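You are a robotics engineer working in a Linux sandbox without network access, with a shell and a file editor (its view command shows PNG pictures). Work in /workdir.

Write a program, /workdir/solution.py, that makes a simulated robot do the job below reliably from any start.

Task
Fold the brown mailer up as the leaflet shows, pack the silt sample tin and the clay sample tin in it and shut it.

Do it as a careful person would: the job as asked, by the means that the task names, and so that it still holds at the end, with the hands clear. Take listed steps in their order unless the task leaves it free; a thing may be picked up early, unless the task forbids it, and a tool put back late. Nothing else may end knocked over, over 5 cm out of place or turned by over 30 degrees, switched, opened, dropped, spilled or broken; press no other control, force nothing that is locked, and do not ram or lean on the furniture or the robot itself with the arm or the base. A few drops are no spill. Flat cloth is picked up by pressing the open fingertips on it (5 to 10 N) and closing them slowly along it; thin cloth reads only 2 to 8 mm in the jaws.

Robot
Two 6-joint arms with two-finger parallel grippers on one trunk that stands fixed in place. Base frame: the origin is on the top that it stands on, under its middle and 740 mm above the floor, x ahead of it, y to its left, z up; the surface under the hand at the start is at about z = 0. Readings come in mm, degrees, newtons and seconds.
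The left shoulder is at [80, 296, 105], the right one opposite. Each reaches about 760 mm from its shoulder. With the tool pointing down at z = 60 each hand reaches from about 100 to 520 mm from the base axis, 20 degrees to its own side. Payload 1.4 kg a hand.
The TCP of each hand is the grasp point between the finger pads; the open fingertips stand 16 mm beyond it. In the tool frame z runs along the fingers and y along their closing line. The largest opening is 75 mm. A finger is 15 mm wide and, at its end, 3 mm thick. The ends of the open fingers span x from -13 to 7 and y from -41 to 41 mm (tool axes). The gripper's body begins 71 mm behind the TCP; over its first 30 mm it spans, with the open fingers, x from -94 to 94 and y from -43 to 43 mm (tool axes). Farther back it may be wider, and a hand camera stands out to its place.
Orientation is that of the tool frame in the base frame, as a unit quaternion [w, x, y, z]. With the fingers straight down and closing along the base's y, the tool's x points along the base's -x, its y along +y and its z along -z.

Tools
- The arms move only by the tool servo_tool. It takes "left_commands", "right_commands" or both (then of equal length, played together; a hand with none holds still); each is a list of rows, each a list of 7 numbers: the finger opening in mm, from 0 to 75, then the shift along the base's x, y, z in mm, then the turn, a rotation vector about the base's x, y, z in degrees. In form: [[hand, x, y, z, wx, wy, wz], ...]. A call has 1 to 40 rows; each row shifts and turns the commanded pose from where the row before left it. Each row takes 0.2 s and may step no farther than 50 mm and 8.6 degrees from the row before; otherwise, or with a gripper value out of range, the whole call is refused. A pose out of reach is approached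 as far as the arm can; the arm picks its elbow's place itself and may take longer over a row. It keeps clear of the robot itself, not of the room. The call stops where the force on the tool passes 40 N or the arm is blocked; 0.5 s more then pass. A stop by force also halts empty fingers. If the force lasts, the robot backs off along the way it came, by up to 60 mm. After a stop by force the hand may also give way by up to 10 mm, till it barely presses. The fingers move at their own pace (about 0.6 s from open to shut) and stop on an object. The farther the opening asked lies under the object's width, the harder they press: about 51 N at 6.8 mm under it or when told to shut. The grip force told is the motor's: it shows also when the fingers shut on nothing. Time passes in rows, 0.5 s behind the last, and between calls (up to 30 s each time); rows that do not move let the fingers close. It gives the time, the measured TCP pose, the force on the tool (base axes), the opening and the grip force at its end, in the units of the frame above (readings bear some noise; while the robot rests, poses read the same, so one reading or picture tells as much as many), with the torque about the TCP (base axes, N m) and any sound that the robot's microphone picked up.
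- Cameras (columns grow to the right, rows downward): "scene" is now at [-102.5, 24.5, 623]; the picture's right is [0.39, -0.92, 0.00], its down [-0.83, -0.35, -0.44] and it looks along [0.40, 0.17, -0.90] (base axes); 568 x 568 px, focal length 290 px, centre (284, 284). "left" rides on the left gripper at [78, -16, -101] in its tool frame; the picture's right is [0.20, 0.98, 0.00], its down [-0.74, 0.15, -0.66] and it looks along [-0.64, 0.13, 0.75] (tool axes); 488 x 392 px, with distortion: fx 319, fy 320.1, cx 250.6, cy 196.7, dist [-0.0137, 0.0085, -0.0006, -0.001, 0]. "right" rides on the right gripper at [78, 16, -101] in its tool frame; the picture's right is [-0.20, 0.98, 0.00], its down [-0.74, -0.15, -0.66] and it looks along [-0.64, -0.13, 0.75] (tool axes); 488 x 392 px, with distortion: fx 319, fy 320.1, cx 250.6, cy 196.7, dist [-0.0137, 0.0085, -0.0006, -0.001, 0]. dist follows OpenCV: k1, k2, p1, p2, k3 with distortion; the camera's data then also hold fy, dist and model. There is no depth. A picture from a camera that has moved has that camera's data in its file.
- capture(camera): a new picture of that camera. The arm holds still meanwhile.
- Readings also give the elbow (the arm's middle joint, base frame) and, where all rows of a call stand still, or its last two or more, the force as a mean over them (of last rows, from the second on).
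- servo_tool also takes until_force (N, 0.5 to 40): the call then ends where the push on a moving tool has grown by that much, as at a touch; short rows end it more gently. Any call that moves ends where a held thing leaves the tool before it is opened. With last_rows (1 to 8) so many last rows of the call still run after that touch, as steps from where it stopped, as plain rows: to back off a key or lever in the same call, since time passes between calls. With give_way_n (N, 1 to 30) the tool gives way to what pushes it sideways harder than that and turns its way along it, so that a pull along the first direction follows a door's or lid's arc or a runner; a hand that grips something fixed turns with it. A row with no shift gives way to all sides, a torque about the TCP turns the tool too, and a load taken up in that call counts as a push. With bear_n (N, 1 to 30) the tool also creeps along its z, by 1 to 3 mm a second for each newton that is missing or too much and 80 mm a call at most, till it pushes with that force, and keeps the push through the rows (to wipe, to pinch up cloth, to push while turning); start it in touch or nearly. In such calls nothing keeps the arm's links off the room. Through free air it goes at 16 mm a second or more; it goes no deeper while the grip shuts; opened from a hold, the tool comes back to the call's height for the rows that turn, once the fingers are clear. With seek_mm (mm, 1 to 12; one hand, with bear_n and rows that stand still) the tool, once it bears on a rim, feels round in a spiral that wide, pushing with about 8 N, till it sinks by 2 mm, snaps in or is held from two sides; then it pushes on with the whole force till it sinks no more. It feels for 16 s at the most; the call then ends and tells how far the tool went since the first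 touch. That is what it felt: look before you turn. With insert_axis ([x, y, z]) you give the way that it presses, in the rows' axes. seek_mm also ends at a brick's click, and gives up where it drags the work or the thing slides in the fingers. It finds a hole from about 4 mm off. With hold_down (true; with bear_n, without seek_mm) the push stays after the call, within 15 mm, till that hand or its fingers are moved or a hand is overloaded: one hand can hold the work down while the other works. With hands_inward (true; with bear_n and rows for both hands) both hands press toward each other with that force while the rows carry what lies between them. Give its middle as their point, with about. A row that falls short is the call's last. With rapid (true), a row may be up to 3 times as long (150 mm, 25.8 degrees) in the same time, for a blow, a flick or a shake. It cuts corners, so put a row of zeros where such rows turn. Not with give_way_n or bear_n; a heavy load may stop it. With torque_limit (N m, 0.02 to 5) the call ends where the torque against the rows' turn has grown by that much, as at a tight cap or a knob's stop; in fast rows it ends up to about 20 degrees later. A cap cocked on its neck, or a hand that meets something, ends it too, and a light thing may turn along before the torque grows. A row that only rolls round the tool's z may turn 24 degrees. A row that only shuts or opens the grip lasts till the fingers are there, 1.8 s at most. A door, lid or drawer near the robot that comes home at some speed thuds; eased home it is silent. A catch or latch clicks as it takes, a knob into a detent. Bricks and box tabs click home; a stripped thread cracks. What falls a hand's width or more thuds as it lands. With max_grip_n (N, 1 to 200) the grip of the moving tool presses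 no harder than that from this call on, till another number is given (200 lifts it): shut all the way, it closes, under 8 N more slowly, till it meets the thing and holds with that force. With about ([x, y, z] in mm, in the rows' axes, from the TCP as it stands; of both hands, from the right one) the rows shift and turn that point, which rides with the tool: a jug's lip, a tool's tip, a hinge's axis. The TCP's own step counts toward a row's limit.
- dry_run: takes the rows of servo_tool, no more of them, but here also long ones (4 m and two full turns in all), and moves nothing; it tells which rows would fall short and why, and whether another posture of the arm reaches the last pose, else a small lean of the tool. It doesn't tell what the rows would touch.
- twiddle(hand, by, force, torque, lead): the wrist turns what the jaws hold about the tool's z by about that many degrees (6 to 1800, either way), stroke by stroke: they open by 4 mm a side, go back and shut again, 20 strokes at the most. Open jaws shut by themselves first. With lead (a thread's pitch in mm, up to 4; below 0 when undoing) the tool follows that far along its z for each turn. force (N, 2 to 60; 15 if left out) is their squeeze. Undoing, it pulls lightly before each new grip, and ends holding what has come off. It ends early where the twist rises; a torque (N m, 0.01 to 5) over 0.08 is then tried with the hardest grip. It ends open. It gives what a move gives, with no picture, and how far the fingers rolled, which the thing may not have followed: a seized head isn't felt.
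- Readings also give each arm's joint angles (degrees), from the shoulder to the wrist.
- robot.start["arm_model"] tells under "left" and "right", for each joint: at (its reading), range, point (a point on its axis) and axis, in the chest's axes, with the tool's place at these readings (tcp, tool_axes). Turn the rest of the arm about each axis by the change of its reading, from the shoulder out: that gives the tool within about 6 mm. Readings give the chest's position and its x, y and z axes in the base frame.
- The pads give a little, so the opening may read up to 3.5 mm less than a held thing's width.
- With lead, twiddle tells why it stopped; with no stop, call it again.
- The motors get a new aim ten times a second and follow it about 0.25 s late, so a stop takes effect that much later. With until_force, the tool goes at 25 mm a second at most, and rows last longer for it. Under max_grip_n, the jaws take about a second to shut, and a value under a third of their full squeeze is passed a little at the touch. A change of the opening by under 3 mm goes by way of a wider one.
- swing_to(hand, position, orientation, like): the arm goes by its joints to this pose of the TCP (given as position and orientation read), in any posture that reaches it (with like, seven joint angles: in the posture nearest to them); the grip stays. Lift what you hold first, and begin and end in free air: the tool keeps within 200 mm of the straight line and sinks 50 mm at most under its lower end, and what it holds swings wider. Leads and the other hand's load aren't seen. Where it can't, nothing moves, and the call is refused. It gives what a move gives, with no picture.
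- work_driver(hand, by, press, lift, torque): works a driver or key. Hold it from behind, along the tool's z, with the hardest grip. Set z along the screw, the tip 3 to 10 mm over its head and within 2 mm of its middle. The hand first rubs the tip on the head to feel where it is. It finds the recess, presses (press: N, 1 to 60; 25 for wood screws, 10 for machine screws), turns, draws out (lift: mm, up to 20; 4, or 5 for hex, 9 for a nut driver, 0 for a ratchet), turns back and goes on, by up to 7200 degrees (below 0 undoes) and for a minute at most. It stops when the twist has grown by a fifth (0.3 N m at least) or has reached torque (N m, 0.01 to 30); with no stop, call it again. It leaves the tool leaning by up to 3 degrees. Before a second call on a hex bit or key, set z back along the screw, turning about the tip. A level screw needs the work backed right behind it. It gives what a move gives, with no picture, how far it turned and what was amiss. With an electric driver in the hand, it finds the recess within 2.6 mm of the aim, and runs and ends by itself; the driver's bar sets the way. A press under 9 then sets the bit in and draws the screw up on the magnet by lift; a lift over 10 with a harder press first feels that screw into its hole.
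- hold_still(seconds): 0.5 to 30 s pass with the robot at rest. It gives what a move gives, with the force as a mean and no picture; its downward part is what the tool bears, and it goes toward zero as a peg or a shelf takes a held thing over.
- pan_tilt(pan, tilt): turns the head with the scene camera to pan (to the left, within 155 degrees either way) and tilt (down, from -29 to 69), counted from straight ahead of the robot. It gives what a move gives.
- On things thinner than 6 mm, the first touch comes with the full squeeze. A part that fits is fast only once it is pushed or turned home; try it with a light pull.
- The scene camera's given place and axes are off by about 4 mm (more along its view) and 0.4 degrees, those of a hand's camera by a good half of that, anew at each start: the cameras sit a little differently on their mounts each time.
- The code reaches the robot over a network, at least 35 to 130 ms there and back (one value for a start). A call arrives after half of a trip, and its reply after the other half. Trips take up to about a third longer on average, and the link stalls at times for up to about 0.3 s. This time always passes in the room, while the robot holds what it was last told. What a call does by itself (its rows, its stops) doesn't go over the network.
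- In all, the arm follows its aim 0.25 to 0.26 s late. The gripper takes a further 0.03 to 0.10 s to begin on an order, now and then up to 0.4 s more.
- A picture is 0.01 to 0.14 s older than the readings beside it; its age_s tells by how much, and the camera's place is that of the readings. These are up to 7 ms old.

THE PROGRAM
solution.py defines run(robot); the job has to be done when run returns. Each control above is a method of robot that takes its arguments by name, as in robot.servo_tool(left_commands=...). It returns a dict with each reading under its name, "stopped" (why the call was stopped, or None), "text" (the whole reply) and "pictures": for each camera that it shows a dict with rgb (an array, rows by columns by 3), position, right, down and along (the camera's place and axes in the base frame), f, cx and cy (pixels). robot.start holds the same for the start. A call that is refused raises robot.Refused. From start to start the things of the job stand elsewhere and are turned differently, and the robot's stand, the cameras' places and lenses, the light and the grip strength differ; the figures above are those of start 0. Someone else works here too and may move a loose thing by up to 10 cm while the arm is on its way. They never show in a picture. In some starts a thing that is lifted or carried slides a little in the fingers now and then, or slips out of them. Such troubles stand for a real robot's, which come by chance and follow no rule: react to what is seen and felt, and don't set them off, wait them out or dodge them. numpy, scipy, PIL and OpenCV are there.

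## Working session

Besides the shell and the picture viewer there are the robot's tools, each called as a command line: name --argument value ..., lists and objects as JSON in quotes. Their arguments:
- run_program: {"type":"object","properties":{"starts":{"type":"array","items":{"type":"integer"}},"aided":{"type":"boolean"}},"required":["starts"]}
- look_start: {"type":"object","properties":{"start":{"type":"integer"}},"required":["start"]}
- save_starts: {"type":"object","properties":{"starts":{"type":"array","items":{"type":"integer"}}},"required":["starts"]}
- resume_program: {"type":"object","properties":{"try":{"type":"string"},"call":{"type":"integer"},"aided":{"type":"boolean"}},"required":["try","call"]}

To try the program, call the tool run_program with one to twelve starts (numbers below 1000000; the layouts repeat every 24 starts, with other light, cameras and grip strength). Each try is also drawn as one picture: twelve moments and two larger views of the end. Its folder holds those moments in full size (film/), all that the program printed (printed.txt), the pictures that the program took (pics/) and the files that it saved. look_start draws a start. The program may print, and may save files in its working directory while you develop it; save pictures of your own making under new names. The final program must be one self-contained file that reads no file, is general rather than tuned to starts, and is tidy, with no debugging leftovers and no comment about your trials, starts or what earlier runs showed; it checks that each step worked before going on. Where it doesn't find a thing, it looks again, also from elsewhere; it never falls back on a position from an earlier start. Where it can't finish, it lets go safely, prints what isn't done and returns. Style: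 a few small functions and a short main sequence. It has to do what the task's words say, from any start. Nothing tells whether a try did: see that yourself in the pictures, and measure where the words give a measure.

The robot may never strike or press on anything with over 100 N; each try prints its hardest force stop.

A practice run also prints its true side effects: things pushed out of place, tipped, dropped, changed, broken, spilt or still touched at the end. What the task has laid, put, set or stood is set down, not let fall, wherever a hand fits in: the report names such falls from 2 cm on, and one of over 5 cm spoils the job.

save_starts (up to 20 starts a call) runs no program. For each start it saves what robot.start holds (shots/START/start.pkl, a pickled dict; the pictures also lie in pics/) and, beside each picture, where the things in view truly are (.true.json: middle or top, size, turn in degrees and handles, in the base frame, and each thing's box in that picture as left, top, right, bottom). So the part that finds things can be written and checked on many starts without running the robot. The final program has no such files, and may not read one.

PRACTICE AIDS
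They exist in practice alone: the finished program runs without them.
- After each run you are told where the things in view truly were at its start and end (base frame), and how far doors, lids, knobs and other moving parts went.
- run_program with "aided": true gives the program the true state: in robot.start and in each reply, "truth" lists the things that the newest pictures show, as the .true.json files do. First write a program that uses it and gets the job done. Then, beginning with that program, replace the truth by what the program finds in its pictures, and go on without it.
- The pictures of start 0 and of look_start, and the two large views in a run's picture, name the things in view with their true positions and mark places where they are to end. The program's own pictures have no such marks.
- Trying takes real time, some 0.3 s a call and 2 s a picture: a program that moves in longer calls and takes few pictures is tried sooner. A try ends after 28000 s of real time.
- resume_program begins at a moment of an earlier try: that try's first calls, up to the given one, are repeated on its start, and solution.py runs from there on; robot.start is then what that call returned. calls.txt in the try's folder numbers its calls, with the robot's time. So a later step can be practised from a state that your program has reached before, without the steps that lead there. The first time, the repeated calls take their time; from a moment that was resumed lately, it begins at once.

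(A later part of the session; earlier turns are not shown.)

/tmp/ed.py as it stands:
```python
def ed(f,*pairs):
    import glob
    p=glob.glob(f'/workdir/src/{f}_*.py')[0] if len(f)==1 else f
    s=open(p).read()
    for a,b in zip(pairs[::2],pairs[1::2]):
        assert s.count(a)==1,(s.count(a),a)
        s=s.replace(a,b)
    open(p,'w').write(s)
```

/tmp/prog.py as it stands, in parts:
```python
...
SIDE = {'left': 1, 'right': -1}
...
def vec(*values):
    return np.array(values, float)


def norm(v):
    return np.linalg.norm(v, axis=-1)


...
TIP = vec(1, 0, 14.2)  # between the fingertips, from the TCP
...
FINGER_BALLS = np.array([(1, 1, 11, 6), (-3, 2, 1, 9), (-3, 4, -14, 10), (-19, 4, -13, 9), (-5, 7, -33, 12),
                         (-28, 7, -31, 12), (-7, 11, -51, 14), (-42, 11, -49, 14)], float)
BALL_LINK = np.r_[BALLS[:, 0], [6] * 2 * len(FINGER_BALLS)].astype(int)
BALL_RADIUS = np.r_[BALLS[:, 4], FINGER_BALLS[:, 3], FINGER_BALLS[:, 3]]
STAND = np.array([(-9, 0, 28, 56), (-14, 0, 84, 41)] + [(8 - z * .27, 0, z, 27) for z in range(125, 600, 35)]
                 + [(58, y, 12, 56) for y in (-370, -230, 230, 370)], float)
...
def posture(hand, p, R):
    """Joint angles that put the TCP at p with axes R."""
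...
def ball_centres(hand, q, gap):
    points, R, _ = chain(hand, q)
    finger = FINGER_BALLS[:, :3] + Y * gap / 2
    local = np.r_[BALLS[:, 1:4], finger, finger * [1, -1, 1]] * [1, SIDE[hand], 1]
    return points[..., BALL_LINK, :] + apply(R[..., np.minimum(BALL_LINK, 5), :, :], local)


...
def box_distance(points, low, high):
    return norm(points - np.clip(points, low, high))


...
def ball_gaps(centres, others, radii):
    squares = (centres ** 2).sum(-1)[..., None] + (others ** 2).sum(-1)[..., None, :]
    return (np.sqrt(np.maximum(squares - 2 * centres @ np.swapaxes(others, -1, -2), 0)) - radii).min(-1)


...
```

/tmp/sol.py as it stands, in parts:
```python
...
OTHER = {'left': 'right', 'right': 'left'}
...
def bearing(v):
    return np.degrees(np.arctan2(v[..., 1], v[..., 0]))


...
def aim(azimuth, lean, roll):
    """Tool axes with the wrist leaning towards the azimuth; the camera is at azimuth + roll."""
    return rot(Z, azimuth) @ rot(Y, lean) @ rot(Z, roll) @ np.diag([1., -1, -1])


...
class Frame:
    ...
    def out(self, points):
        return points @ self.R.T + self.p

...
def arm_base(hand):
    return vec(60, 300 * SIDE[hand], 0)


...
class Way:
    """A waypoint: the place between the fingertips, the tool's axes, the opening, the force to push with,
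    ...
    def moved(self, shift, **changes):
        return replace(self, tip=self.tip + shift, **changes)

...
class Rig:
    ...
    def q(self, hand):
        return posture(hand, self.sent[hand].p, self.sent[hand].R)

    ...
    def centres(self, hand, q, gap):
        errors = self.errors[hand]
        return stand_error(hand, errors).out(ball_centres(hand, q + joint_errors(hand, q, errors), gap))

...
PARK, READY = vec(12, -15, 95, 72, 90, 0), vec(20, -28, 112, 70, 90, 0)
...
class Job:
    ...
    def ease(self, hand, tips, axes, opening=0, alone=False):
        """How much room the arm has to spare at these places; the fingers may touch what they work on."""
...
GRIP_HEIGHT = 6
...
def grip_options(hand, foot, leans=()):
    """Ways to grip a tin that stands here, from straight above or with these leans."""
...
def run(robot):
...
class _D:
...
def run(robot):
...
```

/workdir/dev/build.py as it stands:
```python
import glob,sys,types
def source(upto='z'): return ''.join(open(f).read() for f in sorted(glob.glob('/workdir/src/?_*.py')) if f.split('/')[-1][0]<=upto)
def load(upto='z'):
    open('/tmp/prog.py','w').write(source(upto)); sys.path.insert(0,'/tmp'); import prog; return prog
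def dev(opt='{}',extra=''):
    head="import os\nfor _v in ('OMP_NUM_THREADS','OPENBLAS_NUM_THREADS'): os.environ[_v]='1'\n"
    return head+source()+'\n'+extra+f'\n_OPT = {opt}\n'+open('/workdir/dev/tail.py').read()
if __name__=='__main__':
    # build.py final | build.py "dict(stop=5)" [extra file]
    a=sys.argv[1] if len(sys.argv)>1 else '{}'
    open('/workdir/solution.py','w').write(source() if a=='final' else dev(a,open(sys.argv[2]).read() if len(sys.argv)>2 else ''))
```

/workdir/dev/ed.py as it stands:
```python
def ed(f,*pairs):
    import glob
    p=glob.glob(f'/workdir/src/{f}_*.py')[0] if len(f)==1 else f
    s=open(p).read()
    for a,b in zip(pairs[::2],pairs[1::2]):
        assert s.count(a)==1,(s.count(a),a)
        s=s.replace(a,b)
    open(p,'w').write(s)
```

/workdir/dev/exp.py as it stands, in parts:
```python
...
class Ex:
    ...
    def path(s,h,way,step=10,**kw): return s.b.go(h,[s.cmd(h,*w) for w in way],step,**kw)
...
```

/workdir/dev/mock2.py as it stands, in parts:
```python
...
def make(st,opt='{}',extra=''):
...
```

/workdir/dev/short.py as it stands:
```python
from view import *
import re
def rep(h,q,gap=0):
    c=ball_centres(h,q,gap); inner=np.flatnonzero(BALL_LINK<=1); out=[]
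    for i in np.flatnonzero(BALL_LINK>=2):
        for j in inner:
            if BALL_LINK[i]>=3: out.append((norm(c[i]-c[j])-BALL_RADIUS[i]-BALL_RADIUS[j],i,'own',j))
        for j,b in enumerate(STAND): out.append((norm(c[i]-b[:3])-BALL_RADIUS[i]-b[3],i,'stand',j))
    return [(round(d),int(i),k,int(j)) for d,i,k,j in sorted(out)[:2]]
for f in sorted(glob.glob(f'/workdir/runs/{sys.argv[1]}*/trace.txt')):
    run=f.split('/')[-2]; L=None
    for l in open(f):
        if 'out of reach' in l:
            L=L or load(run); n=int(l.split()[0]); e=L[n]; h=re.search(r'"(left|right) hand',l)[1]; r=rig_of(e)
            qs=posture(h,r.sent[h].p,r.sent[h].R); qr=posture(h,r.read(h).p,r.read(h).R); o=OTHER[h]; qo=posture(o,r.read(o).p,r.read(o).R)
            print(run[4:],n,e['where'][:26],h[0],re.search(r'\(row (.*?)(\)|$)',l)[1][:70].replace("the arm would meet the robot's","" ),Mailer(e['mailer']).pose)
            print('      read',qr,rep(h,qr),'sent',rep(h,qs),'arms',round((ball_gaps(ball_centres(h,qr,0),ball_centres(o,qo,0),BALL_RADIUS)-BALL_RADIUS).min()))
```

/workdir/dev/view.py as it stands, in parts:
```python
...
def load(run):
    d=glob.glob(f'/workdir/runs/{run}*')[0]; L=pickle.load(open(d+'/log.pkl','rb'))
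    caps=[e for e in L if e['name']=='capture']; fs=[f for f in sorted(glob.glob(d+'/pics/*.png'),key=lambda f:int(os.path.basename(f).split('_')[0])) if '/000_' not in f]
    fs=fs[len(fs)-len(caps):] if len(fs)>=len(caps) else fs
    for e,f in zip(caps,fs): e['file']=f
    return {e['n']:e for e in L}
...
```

```bash
cd /workdir/dev; cat > /tmp/t.py <<'E'
import sys; sys.path.insert(0,'/workdir/dev')
from view import *
O=pickle.load(open('/workdir/runs/082_start0/probe.pkl','rb'))
print(O[0]['text'][:900])
for o in O:
    r=[x for x in o['r']]
    k=(r[0]-1) if r else 39
    p,R=o['rows'][k]; h=o['hand']; q=posture(h,p,R); c=ball_centres(h,q,o['gap'])
    inner=BALL_LINK<=1
    own=np.where(BALL_LINK>=3,ball_gaps(c,c[inner],BALL_RADIUS[inner]),999)-BALL_RADIUS
    D=norm(c[:,None]-STAND[:,:3])-STAND[:,3]-BALL_RADIUS[:,None]; D[BALL_LINK==0]=999
    bx=box_distance(c,vec(17,-393,-10),vec(84,-198,20))-BALL_RADIUS; bx[BALL_LINK==0]=999
    i,j=np.unravel_index(D.argmin(),D.shape)
    print(h[0],o['gap'],r[:1],(p+R@TIP).round(),R[:,0].round(1),'own',own.min().round(),'stand',D.min().round(),i,j,'box',bx.min().round(),bx.argmin())
E
python3 /tmp/t.py | cut -c1-250 | awk 'NR<60'
```

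```text
right hand would fall short: row 15, 16, 17, 18, 19, 20, 21, 22, 23, 24, 25, 26, 27, 28, 29, 30, 31, 32, 33, 34, 35, 36, 37, 38, 39, 40 (row 15: the arm would meet the robot's body; short by 5.0 mm and 0.0 degrees; no clear posture reaches the last p
r 75 [15] [  45. -150.    6.] [ 0. -1.  0.] own -5.0 stand 16.0 14 3 box 42.0 31
r 75 [5] [  45. -130.    6.] [ 0.5 -0.9  0. ] own 10.0 stand -13.0 14 3 box 43.0 39
r 75 [23] [  45. -166.    6.] [-0.5 -0.9  0. ] own 23.0 stand -13.0 31 17 box 7.0 32
r 75 [15] [  45. -150.    6.] [ 0.9 -0.5 -0.1] own 10.0 stand -8.0 41 17 box 2.0 41
r 75 [5] [  45. -130.    6.] [-0.9 -0.5 -0.1] own 49.0 stand -1.0 33 17 box 21.0 33
r 75 [4] [  45. -130.  136.] [-0.  -1.   0.3] own 47.0 stand 24.0 18 4 box 97.0 2
l 75 [5] [  45. -130.    6.] [ 0.   0.9 -0.3] own 155.0 stand -16.0 27 1 box 52.0 34
l 75 [19] [  45. -158.    6.] [ 0.   1.  -0.2] own 155.0 stand 3.0 34 17 box 21.0 34
l 75 [14] [  45. -148.    6.] [-0.5  0.9 -0.2] own 155.0 stand 3.0 42 17 box 17.0 42
l 75 [10] [  45. -140.    6.] [ 0.9  0.5 -0.1] own 155.0 stand -7.0 34 17 box 16.0 32
r 75 [10] [  70. -140.    6.] [ 0. -1.  0.] own -3.0 stand 24.0 18 1 box 52.0 39
r 75 [17] [  70. -154.    6.] [ 0.5 -0.9  0. ] own -2.0 stand -1.0 39 17 box 19.0 40
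r 75 [34] [  70. -188.    6.] [-0.5 -0.9  0. ] own -6.0 stand -11.0 31 17 box 13.0 32
r 75 [5] [  70. -130.    6.] [ 0.9 -0.5 -0.1] own 39.0 stand -1.0 41 17 box 21.0 41
r 75 [11] [  70. -142.    6.] [-0.9 -0.5 -0.1] own 44.0 stand -3.0 33 17 box 12.0 33
r 75 [4] [  70. -130.  136.] [-0.  -1.   0.3] own 42.0 stand 47.0 18 3 box 97.0 2
l 75 [27] [  70. -174.    6.] [ 0.   0.9 -0.3] own 155.0 stand -4.0 42 17 box 14.0 42
l 75 [20] [  70. -160.    6.] [ 0.   1.  -0.2] own 155.0 stand 2.0 42 17 box 19.0 42
l 75 [8] [  70. -136.    6.] [-0.5  0.9 -0.2] own 155.0 stand 4.0 42 17 box 26.0 42
l 75 [5] [  70. -130.    6.] [ 0.9  0.5 -0.1] own 155.0 stand 3.0 34 17 box 25.0 34
r 75 [12] [  95. -144.    6.] [ 0. -1.  0.] own -5.0 stand 24.0 39 17 box 48.0 39
r 75 [19] [  95. -158.    6.] [ 0.5 -0.9  0. ] own 10.0 stand -9.0 39 17 box 15.0 40
r 75 [27] [  95. -174.    6.] [-0.5 -0.9  0. ] own -10.0 stand 13.0 39 17 box 37.0 39
r 75 [5] [  95. -130.    6.] [ 0.9 -0.5 -0.1] own 48.0 stand -1.0 41 17 box 21.0 41
r 75 [40] [  95. -200.    6.] [-0.9 -0.5 -0.1] own -1.0 stand -5.0 31 17 box 23.0 40
r 75 [4] [  95. -130.  136.] [-0.  -1.   0.3] own 42.0 stand 57.0 2 17 box 97.0 2
l 75 [22] [  95. -164.    6.] [ 0.   0.9 -0.3] own 155.0 stand -2.0 42 17 box 22.0 42
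l 75 [16] [  95. -152.    6.] [ 0.   1.  -0.2] own 155.0 stand 3.0 42 17 box 26.0 42
l 75 [8] [  95. -136.    6.] [-0.5  0.9 -0.2] own 155.0 stand 3.0 42 17 box 26.0 42
l 75 [9] [  95. -138.    6.] [ 0.9  0.5 -0.1] own 155.0 stand 6.0 34 17 box 23.0 34
l 75 [5] [ 190. -170.    6.] [-0.3  0.9 -0.3] own 155.0 stand 39.0 2 18 box 59.0 41
l 75 [5] [ 190. -170.    6.] [-1.   0.1 -0.2] own 155.0 stand 43.0 2 18 box 92.0 41
l 75 [23] [ 136. -170.    6.] [ 0.8  0.6 -0.1] own 155.0 stand 19.0 19 17 box 45.0 42
r 75 [23] [ 136. -170.    6.] [ 0.5 -0.9  0. ] own 37.0 stand -4.0 40 17 box 11.0 40
r 75 [4] [ 190. -170.  136.] [-0.9  0.   0.3] own 90.0 stand 62.0 2 17 box 97.0 2
r 75 [4] [ 190. -170.  136.] [-0.5 -0.9  0.2] own 49.0 stand 61.0 2 17 box 97.0 2
l 75 [4] [ 186. -185.  126.] [-0.3  0.9 -0.3] own 76.0 stand 27.0 2 18 box 121.0 39
l 75 [5] [ 190. -200.    6.] [-1.   0.1 -0.2] own 155.0 stand 38.0 2 18 box 80.0 27
l 75 [5] [ 190. -200.    6.] [ 0.8  0.6 -0.1] own 155.0 stand 17.0 18 17 box 42.0 46
r 75 [18] [ 151. -200.    6.] [ 0.5 -0.9  0. ] own 20.0 stand -7.0 42 17 box 16.0 42
r 75 [4] [ 190. -200.  136.] [-0.9  0.   0.3] own 74.0 stand 63.0 2 17 box 97.0 2
r 75 [4] [ 190. -200.  136.] [-0.5 -0.9  0.2] own 47.0 stand 62.0 2 17 box 97.0 2
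l 75 [4] [ 181. -194.  114.] [-0.3  0.9 -0.3] own 82.0 stand 26.0 2 18 box 108.0 39
l 75 [4] [ 185. -215.  126.] [-1.   0.1 -0.2] own 155.0 stand 27.0 2 18 box 141.0 31
l 75 [5] [ 190. -230.    6.] [ 0.8  0.6 -0.1] own 155.0 stand 10.0 46 17 box 35.0 46
r 75 [11] [ 172. -230.    6.] [ 0.5 -0.9  0. ] own 11.0 stand 5.0 44 17 box 35.0 44
r 75 [4] [ 190. -230.  136.] [-0.9  0.   0.3] own 57.0 stand 64.0 2 17 box 97.0 2
r 75 [4] [ 190. -230.  136.] [-0.5 -0.9  0.2] own 50.0 stand 63.0 2 17 box 97.0 2
l 75 [4] [  58. -158.  185.] [ 0.   0.9 -0.3] own 48.0 stand 32.0 2 18 box 166.0 39
l 75 [3] [ 195. -119.  239.] [-1.   0.  -0.1] own 155.0 stand 45.0 2 18 box 256.0 39
l 75 [3] [ 216. -111.  238.] [ 0.8  0.6 -0.1] own 142.0 stand 44.0 2 18 box 254.0 39
r 0 [15] [  45. -150.    6.] [ 0. -1.  0.] own -5.0 stand 16.0 14 3 box 42.0 31
r 0 [5] [  45. -130.    6.] [ 0.5 -0.9  0. ] own 10.0 stand -13.0 14 3 box 61.0 41
r 0 [23] [  45. -166.    6.] [-0.5 -0.9  0. ] own 23.0 stand 2.0 32 17 box 25.0 32
r 0 [15] [  45. -150.    6.] [ 0.9 -0.5 -0.1] own 10.0 stand 13.0 41 17 box 34.0 41
r 0 [5] [  45. -130.    6.] [-0.9 -0.5 -0.1] own 55.0 stand 28.0 26 17 box 53.0 33
r 0 [4] [  45. -130.  136.] [-0.  -1.   0.3] own 47.0 stand 24.0 18 4 box 97.0 2
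l 0 [5] [  45. -130.    6.] [ 0.   0.9 -0.3] own 155.0 stand -16.0 27 1 box 52.0 34
```

```bash
cd /workdir/dev; cat > /tmp/t.py <<'E'
import sys; sys.path.insert(0,'/workdir/dev')
from view import *
O=[o for o in pickle.load(open('/workdir/runs/082_start0/probe.pkl','rb')) if o['gap']==75]
Bk=[];Fr=[]
for o in O:
    if not o['r'] or o['r'][0]<5 or "robot's body" not in o['text']: continue
    k=o['r'][0]-1; h=o['hand']
    def info(k):
        p,R=o['rows'][k]; q=posture(h,p,R); c=ball_centres(h,q,75); inner=BALL_LINK<=1
        own=(np.where(BALL_LINK>=3,ball_gaps(c,c[inner],BALL_RADIUS[inner]),999)-BALL_RADIUS).min()
        D=norm(c[:,None]-STAND[:-4,:3])-STAND[:-4,3]-BALL_RADIUS[:,None]; D[BALL_LINK==0]=999
        return p,R,min(own,D.min())
    p,R,other=info(k)
    if other>8: Bk.append((p,R,k>4))
    for j in range(4,k): Fr.append(info(j)[:2])
print(len(Bk),len(Fr))
def gap(x,p,R):
    F=np.array([(x[0],s*x[1],x[2]) for s in (1,-1)]+[(x[7],s*x[8],x[9]) for s in (1,-1)]); c=p+F@R.T
    a=vec(x[3],x[4],x[5]); y=np.minimum(c[:,1],a[1])
    return (norm(c-np.c_[[a[0]]*4,y,[a[2]]*4])-x[6]-np.r_[0,0,x[10],x[10]]).min()
x0=vec(-3,38,5,58,-230,12,65,-25,45,-35,5); sp=vec(8,8,10,20,20,20,30,15,10,15,10)
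def res(x):
    return np.r_[[(g+1) if e else max(g,0) for p,R,e in Bk for g in [gap(x,p,R)]],[min(0,gap(x,p,R))*.5 for p,R in Fr[::3]],(x-x0)/sp*.5]
r=least_squares(res,x0); print(r.x,r.fun[:len(Bk)].round(),r.fun[len(Bk):-11].min())
def gap2(x,p,R):
    c=p+np.r_[FINGER_BALLS[:,:3]+Y*37.5,(FINGER_BALLS[:,:3]+Y*37.5)*[1,-1,1]]@R.T; a=x[:3]; y=np.minimum(c[:,1],a[1])
    return (norm(c-np.c_[[a[0]]*16,y,[a[2]]*16])-x[3]-np.tile(FINGER_BALLS[:,3],2)).min()
x0=vec(58,-230,12,56)
r=least_squares(lambda x:np.r_[[(g+1) if e else max(g,0) for p,R,e in Bk for g in [gap2(x,p,R)]],[min(0,gap2(x,p,R))*.5 for p,R in Fr[::3]],(x-x0)/30],x0); print(r.x,r.fun[:len(Bk)].round(),r.fun[len(Bk):-4].min())
E
python3 /tmp/t.py | cut -c1-250
```

```text
18 279
[   4.7   52.6  -32.1   60.6 -233.1   37.    50.   -37.5   44.9  -31.3    7.8] [ 0. -1.  0.  0. -0.  1.  0.  1.  1. -0.  0. -1. -1.  0. -0. -0. -0.  0.] 0.0
[  58.9 -229.7   48.3   43. ] [ 0.  1.  0.  0. -4.  0.  3.  2.  0.  1.  0.  1. -1. -0. -0.  1. -3. -1.] -1.7984629536856822
```

```bash
cd /workdir/dev; cat > /tmp/e.py <<'E'
import sys; sys.path.insert(0,'/workdir/dev')
from ed import ed
ed('a',"""                 + [(58, y, 12, 56) for y in (-370, -230, 230, 370)], float)""","""                 + [(58, y, z, 44) for y in (-370, -230, 230, 370) for z in (10, 48)], float)""")
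ed('e',"""        Alone, the other arm counts as parked and the mailer as flat.\"\"\"
        other = OTHER[hand], PARK if alone else self.rig.q(OTHER[hand]), self.rig.gap[OTHER[hand]]
        read, true = ball_centres(hand, q, opening), self.rig.centres(hand, q, opening)
""","""        The robot keeps clear of itself by its readings, and as if its hands were open. Alone, the other arm counts as parked and the mailer as flat.\"\"\"
        other = OTHER[hand], PARK if alone else self.rig.q(OTHER[hand])
        read, true = ball_centres(hand, q, 75), self.rig.centres(hand, q, opening)
""","""ball_gaps(read, ball_centres(*other), BALL_RADIUS),
                                  ball_gaps(true, self.rig.centres(*other), BALL_RADIUS) + 5)""","""ball_gaps(read, ball_centres(*other, 75), BALL_RADIUS),
                                  ball_gaps(true, self.rig.centres(*other, self.rig.gap[OTHER[hand]]), BALL_RADIUS) + 5)""")
E
python3 /tmp/e.py; cat > /tmp/t2.py <<'E'
import os; os.environ['OPENBLAS_NUM_THREADS']=os.environ['OMP_NUM_THREADS']='1'
import sys,glob,pickle; sys.path.insert(0,'/workdir/dev')
import mock2,numpy as np
os.chdir('/tmp')
S,mock=mock2.make(16,'dict(stop=2,steps=lambda s:[s[0]]+s[:1])'); S.run(mock); job=S._D.job
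from sol import *
E=[pickle.load(open(f,'rb'))[2]['errors'] for f in sorted(glob.glob('/workdir/runs/080*/states.pkl'))]
def opts(hand,foot,leans,rs,ts):
    home = bearing(arm_base(hand) - foot)
    turned = [(0, aim(home, 0, roll)) for roll in range(0, 360, rs)]
    turned += [(lean, aim(home + turn, lean, roll)) for lean in leans for turn in range(-180, 180, ts) for roll in (0, 180)]
    grips = [(lean, Way(foot + Z * GRIP_HEIGHT, axes, 75)) for lean, axes in turned]
    return [(hand, 2 * lean, [grip.moved(grip.axes[:, 2] * -60), grip]) for lean, grip in grips]
foot=job.tins[1]
for e in E:
  job.rig.errors=e; out=[]
  for hand in S.SIDE:
   for o in (grip_options(hand,foot,(20,35)),opts(hand,foot,(10,20,35),10,15)):
    tips,axes=(np.array([[getattr(w,p) for w in ways] for *_,ways in o]) for p in ('tip','axes'))
    ee=job.ease(hand,tips,axes,75).min(1); out.append((hand[0],round(ee.max()),o[ee.argmax()][1]//2))
  print(out)
E
python3 /tmp/t2.py & timeout 500 python3 mock2.py "dict(steps=lambda s:[s[0]]+s[2:4]+s[5:])" 18; wait;  grep -E "MOCK|no route|TROUBLE" /tmp/trace18.txt | cut -c1-200
```

```text
ALL OK 3.2 
[('l', -4, 0), ('l', -4, 0), ('r', -4, 0), ('r', 10, 20)]
[('l', -7, 20), ('l', 2, 35), ('r', 0, 0), ('r', 9, 10)]
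[('l', -4, 20), ('l', -1, 20), ('r', -14, 0), ('r', 4, 20)]
[('l', -8, 20), ('l', -3, 10), ('r', -5, 0), ('r', 6, 20)]
[('l', -6, 20), ('l', -5, 20), ('r', -4, 0), ('r', 10, 20)]
[('l', 5, 20), ('l', 9, 35), ('r', -4, 0), ('r', 9, 10)]
[('l', -4, 20), ('l', -4, 20), ('r', -4, 0), ('r', 0, 20)]
[('l', 0, 0), ('l', 0, 0), ('r', -10, 0), ('r', 5, 20)]
[('l', -4, 0), ('l', -4, 0), ('r', -4, 0), ('r', 12, 20)]
[('l', -9, 35), ('l', -4, 20), ('r', -1, 0), ('r', 6, 10)]
[('l', 0, 0), ('l', 0, 0), ('r', 1, 0), ('r', 7, 10)]
[('l', -1, 0), ('l', -1, 0), ('r', 2, 0), ('r', 11, 10)]
# 18 ALL OK 793.6000000000003 
   pics 72 cpu 24 pushes 2
56   MOCK left servo_tool<pin_down<lift_lid<persist {'self': 2}
84   MOCK right servo_tool<stroke<prise<raise_front<persist {'other': 6}
85   MOCK right servo_tool<stroke<prise<raise_front<persist {'other': 0}
86   MOCK right servo_tool<stroke<raise_front<persist {'other': 6}
90   MOCK right servo_tool<stroke<prise<raise_front<persist {'other': 6}
91   MOCK right servo_tool<stroke<prise<raise_front<persist {'other': 0}
92   MOCK right servo_tool<stroke<raise_front<persist {'other': 6}
93   MOCK right servo_tool<stroke<raise_front<persist {'self': 1, 'other': 6}
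94   MOCK right servo_tool<stroke<raise_front<persist {'other': -18}
95   MOCK right servo_tool<stroke<raise_front<persist {'other': -21}
97   MOCK right servo_tool<stroke<raise_front<persist {'other': -20}
98   MOCK left servo_tool<lift<raise_front<persist {'other': 5}
139   MOCK right servo_tool<stroke<play_stroke<fold_ears<persist {'self': -2}
170   MOCK left servo_tool<stroke<play_stroke<fold_ears<persist {'self': -2}
198   MOCK right servo_tool<stroke<lock_side<persist {'other': 4}
222   MOCK left servo_tool<stroke<lock_side<persist {'other': 4}
```

```bash
cd /workdir/dev; cat > /tmp/e.py <<'E'
import sys; sys.path.insert(0,'/workdir/dev')
from ed import ed
ed('e',"""        The robot keeps clear of itself by its readings, and as if its hands were open. Alone, the other arm counts as parked and the mailer as flat.\"\"\"
        other = OTHER[hand], PARK if alone else self.rig.q(OTHER[hand])
        read, true = ball_centres(hand, q, 75), self.rig.centres(hand, q, opening)
""","""        Alone, the other arm counts as parked and the mailer as flat.\"\"\"
        other = OTHER[hand], PARK if alone else self.rig.q(OTHER[hand]), self.rig.gap[OTHER[hand]]
        read, true = ball_centres(hand, q, opening), self.rig.centres(hand, q, opening)
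""","""ball_gaps(read, ball_centres(*other, 75), BALL_RADIUS),
                                  ball_gaps(true, self.rig.centres(*other, self.rig.gap[OTHER[hand]]), BALL_RADIUS) + 5)""","""ball_gaps(read, ball_centres(*other), BALL_RADIUS),
                                  ball_gaps(true, self.rig.centres(*other), BALL_RADIUS) + 5)""")
E
python3 /tmp/e.py; python3 short.py 080 2>&1 | grep -A1 -E "start24|start31" | cut -c1-200
cat > /tmp/t.py <<'E'
import sys; sys.path.insert(0,'/workdir/dev')
from view import *
for run in sorted(glob.glob('/workdir/runs/08[0]*/log.pkl'))+sorted(glob.glob('/workdir/runs/079*/log.pkl')):
    L=pickle.load(open(run,'rb')); out=[]
    for e in L:
        if e['name']!='servo_tool': continue
        for h in SIDE:
            p,R=e['sent'][h]; c=ball_centres(h,posture(h,p,R),e['state'][h+'_finger_gap'])
            out.append([(norm(c[:,None]-STAND[-8:,:3])-44-BALL_RADIUS[:,None])[BALL_LINK>2].min().round(),(norm(ball_centres(h,posture(h,p,R),75)[:,None]-STAND[-8:,:3])-44-BALL_RADIUS[:,None])[BALL_LINK>2].min().round(),e['n'],e['where'][:20]])
    print(run[14:26],sorted(out)[:2])
E
python3 /tmp/t.py
```

```text
start24 220 push_blank<lay_blank<prise r 4:  body; short by 4.0 mm and 0.0 degree [ 86.3   6.2 -90.9]
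      read [ 79.  -31.6 152.8  49.5  81.4  54.7] [(-7, 26, 'stand', 19), (5, 37, 'stand', 19)] sent [(23, 27, 'own', 1), (29, 27, 'stand', 19)] arms 313
start24 231 push_blank<lay_blank<prise r 4:  body; short by 4.0 mm and 0.0 degree [ 86.3   6.3 -91. ]
      read [ 78.2 -31.7 152.7  49.3  81.1  53.5] [(-6, 26, 'stand', 19), (5, 37, 'stand', 19)] sent [(22, 27, 'own', 1), (29, 27, 'stand', 19)] arms 314
start24 242 push_blank<lay_blank<prise r 7:  body; short by 3.0 mm and 0.0 degree [ 86.3   6.3 -91. ]
      read [ 74.8 -26.7 150.2  51.4  82.8  53.8] [(-2, 26, 'stand', 19), (6, 37, 'stand', 19)] sent [(14, 27, 'stand', 19), (21, 27, 'own', 1)] arms 305
--
start31 101 push_blank<lay_blank<persi l 30:  body; short by 5.0 mm and 0.0 degre [ 141.6   39.4 -109.6]
      read [ 79.  -21.4 148.   57.3 123.8  78. ] [(13, 26, 'stand', 21), (21, 37, 'stand', 21)] sent [(-3, 26, 'stand', 21), (2, 37, 'stand', 21)] arms 293
080_start24/ [[np.float64(-10.0), np.float64(-35.0), 230, 'land<push_blank<lay_'], [np.float64(-10.0), np.float64(-34.0), 219, 'land<push_blank<lay_']]
080_start25/ [[np.float64(6.0), np.float64(6.0), 280, 'stroke<slide_forward'], [np.float64(6.0), np.float64(6.0), 295, 'stroke<slide_forward']]
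080_start27/ [[np.float64(-1.0), np.float64(-26.0), 89, 'push_blank<lay_blank'], [np.float64(9.0), np.float64(9.0), 131, 'land<push_blank<lay_']]
080_start28/ [[np.float64(-11.0), np.float64(-35.0), 202, 'push_blank<lay_blank'], [np.float64(2.0), np.float64(2.0), 341, 'stroke<slide_forward']]
080_start31/ [[np.float64(-12.0), np.float64(-12.0), 200, 'stroke<slide_forward'], [np.float64(-12.0), np.float64(-12.0), 201, 'stroke<slide_forward']]
080_start32/ [[np.float64(-15.0), np.float64(-15.0), 281, 'stroke<slide_forward'], [np.float64(-15.0), np.float64(-15.0), 296, 'stroke<slide_forward']]
080_start34/ [[np.float64(-5.0), np.float64(-31.0), 226, 'land<push_blank<lay_'], [np.float64(1.0), np.float64(-27.0), 225, 'land<push_blank<lay_']]
080_start35/ [[np.float64(-14.0), np.float64(-14.0), 205, 'stroke<slide_forward'], [np.float64(-14.0), np.float64(-14.0), 206, 'stroke<slide_forward']]
080_start36/ [[np.float64(2.0), np.float64(2.0), 255, 'stroke<slide_forward'], [np.float64(2.0), np.float64(2.0), 256, 'stroke<slide_forward']]
080_start38/ [[np.float64(-8.0), np.float64(-17.0), 181, 'land<push_blank<lay_'], [np.float64(-1.0), np.float64(-15.0), 180, 'land<push_blank<lay_']]
080_start39/ [[np.float64(2.0), np.float64(-22.0), 88, 'push_blank<lay_blank'], [np.float64(31.0), np.float64(31.0), 114, 'travel<learn_errors<']]
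080_start40/ [[np.float64(5.0), np.float64(-16.0), 369, 'land<push_blank<lay_'], [np.float64(9.0), np.float64(-14.0), 368, 'land<push_blank<lay_']]
079_start0/l [[np.float64(7.0), np.float64(-7.0), 94, 'push_blank<lay_blank'], [np.float64(31.0), np.float64(31.0), 47, 'travel<learn_errors<']]
079_start1/l [[np.float64(3.0), np.float64(0.0), 126, 'land<push_blank<lay_'], [np.float64(3.0), np.float64(3.0), 263, 'stroke<slide_forward']]
079_start14/ [[np.float64(0.0), np.float64(0.0), 374, 'stroke<carry<fold_ea'], [np.float64(0.0), np.float64(0.0), 377, 'travel<reach<approac']]
079_start18/ [[np.float64(1.0), np.float64(-5.0), 89, 'push_blank<lay_blank'], [np.float64(3.0), np.float64(3.0), 321, 'stroke<carry<fold_ea']]
079_start2/l [[np.float64(7.0), np.float64(-2.0), 139, 'push_blank<lay_blank'], [np.float64(7.0), np.float64(7.0), 359, 'stroke<carry<fold_ea']]
079_start3/l [[np.float64(23.0), np.float64(23.0), 12, 'travel<learn_errors<'], [np.float64(31.0), np.float64(31.0), 105, 'travel<search_tin<cl']]
079_start4/l [[np.float64(23.0), np.float64(23.0), 128, 'travel<search_tin<pi'], [np.float64(28.0), np.float64(28.0), 65, 'travel<search_tin<cl']]
079_start6/l [[np.float64(-2.0), np.float64(-2.0), 196, 'stroke<slide_forward'], [np.float64(-2.0), np.float64(-2.0), 197, 'stroke<slide_forward']]
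```

```bash
cd /workdir/dev; cat > /tmp/e.py <<'E'
import sys; sys.path.insert(0,'/workdir/dev')
from ed import ed
ed('f',"""    turned = [(0, aim(home, 0, roll)) for roll in range(0, 360, 20)]
    turned += [(lean, aim(home + turn, lean, roll)) for lean in leans for turn in range(-90, 91, 30) for roll in (0, 180)]""","""    turned = [(0, aim(home, 0, roll)) for roll in range(0, 360, 10)]
    turned += [(lean, aim(azimuth, lean, roll)) for lean in leans for azimuth in range(0, 360, 10) for roll in (0, 180)]""","""    home = bearing(arm_base(hand) - foot)
    turned = [(0, aim(home, 0, roll))""","""    turned = [(0, aim(0, 0, roll))""","grip_options(hand, foot, (20, 35))","grip_options(hand, foot, (10, 20, 35))")
E
python3 /tmp/e.py; (python3 pushsim.py 2 16 2 15 > /tmp/p16.txt 2>&1 &) ; timeout 500 python3 mock2.py "dict(steps=lambda s:[s[0]]+s[2:4]+s[5:])" 18;  grep -E "MOCK|no route|TROUBLE" /tmp/trace18.txt | cut -c1-200; sleep 45; cat /tmp/p16.txt
```

```text
# 18 ALL OK 784.6000000000005 
   pics 70 cpu 27 pushes 1
191   MOCK right servo_tool<stroke<lock_side<persist {'other': 4}
215   MOCK left servo_tool<stroke<lock_side<persist {'other': 4}
ALL OK 69.4 
16 ['5/0', '4/0']
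ALL OK 54.400000000000006 
2 ['6/0', '4/0']
ALL OK 66.4 
15 ['6/0', '2/0']
```

```bash
cd /workdir/dev; python3 build.py "dict(tries=4)"
```

```text
(no output)
```

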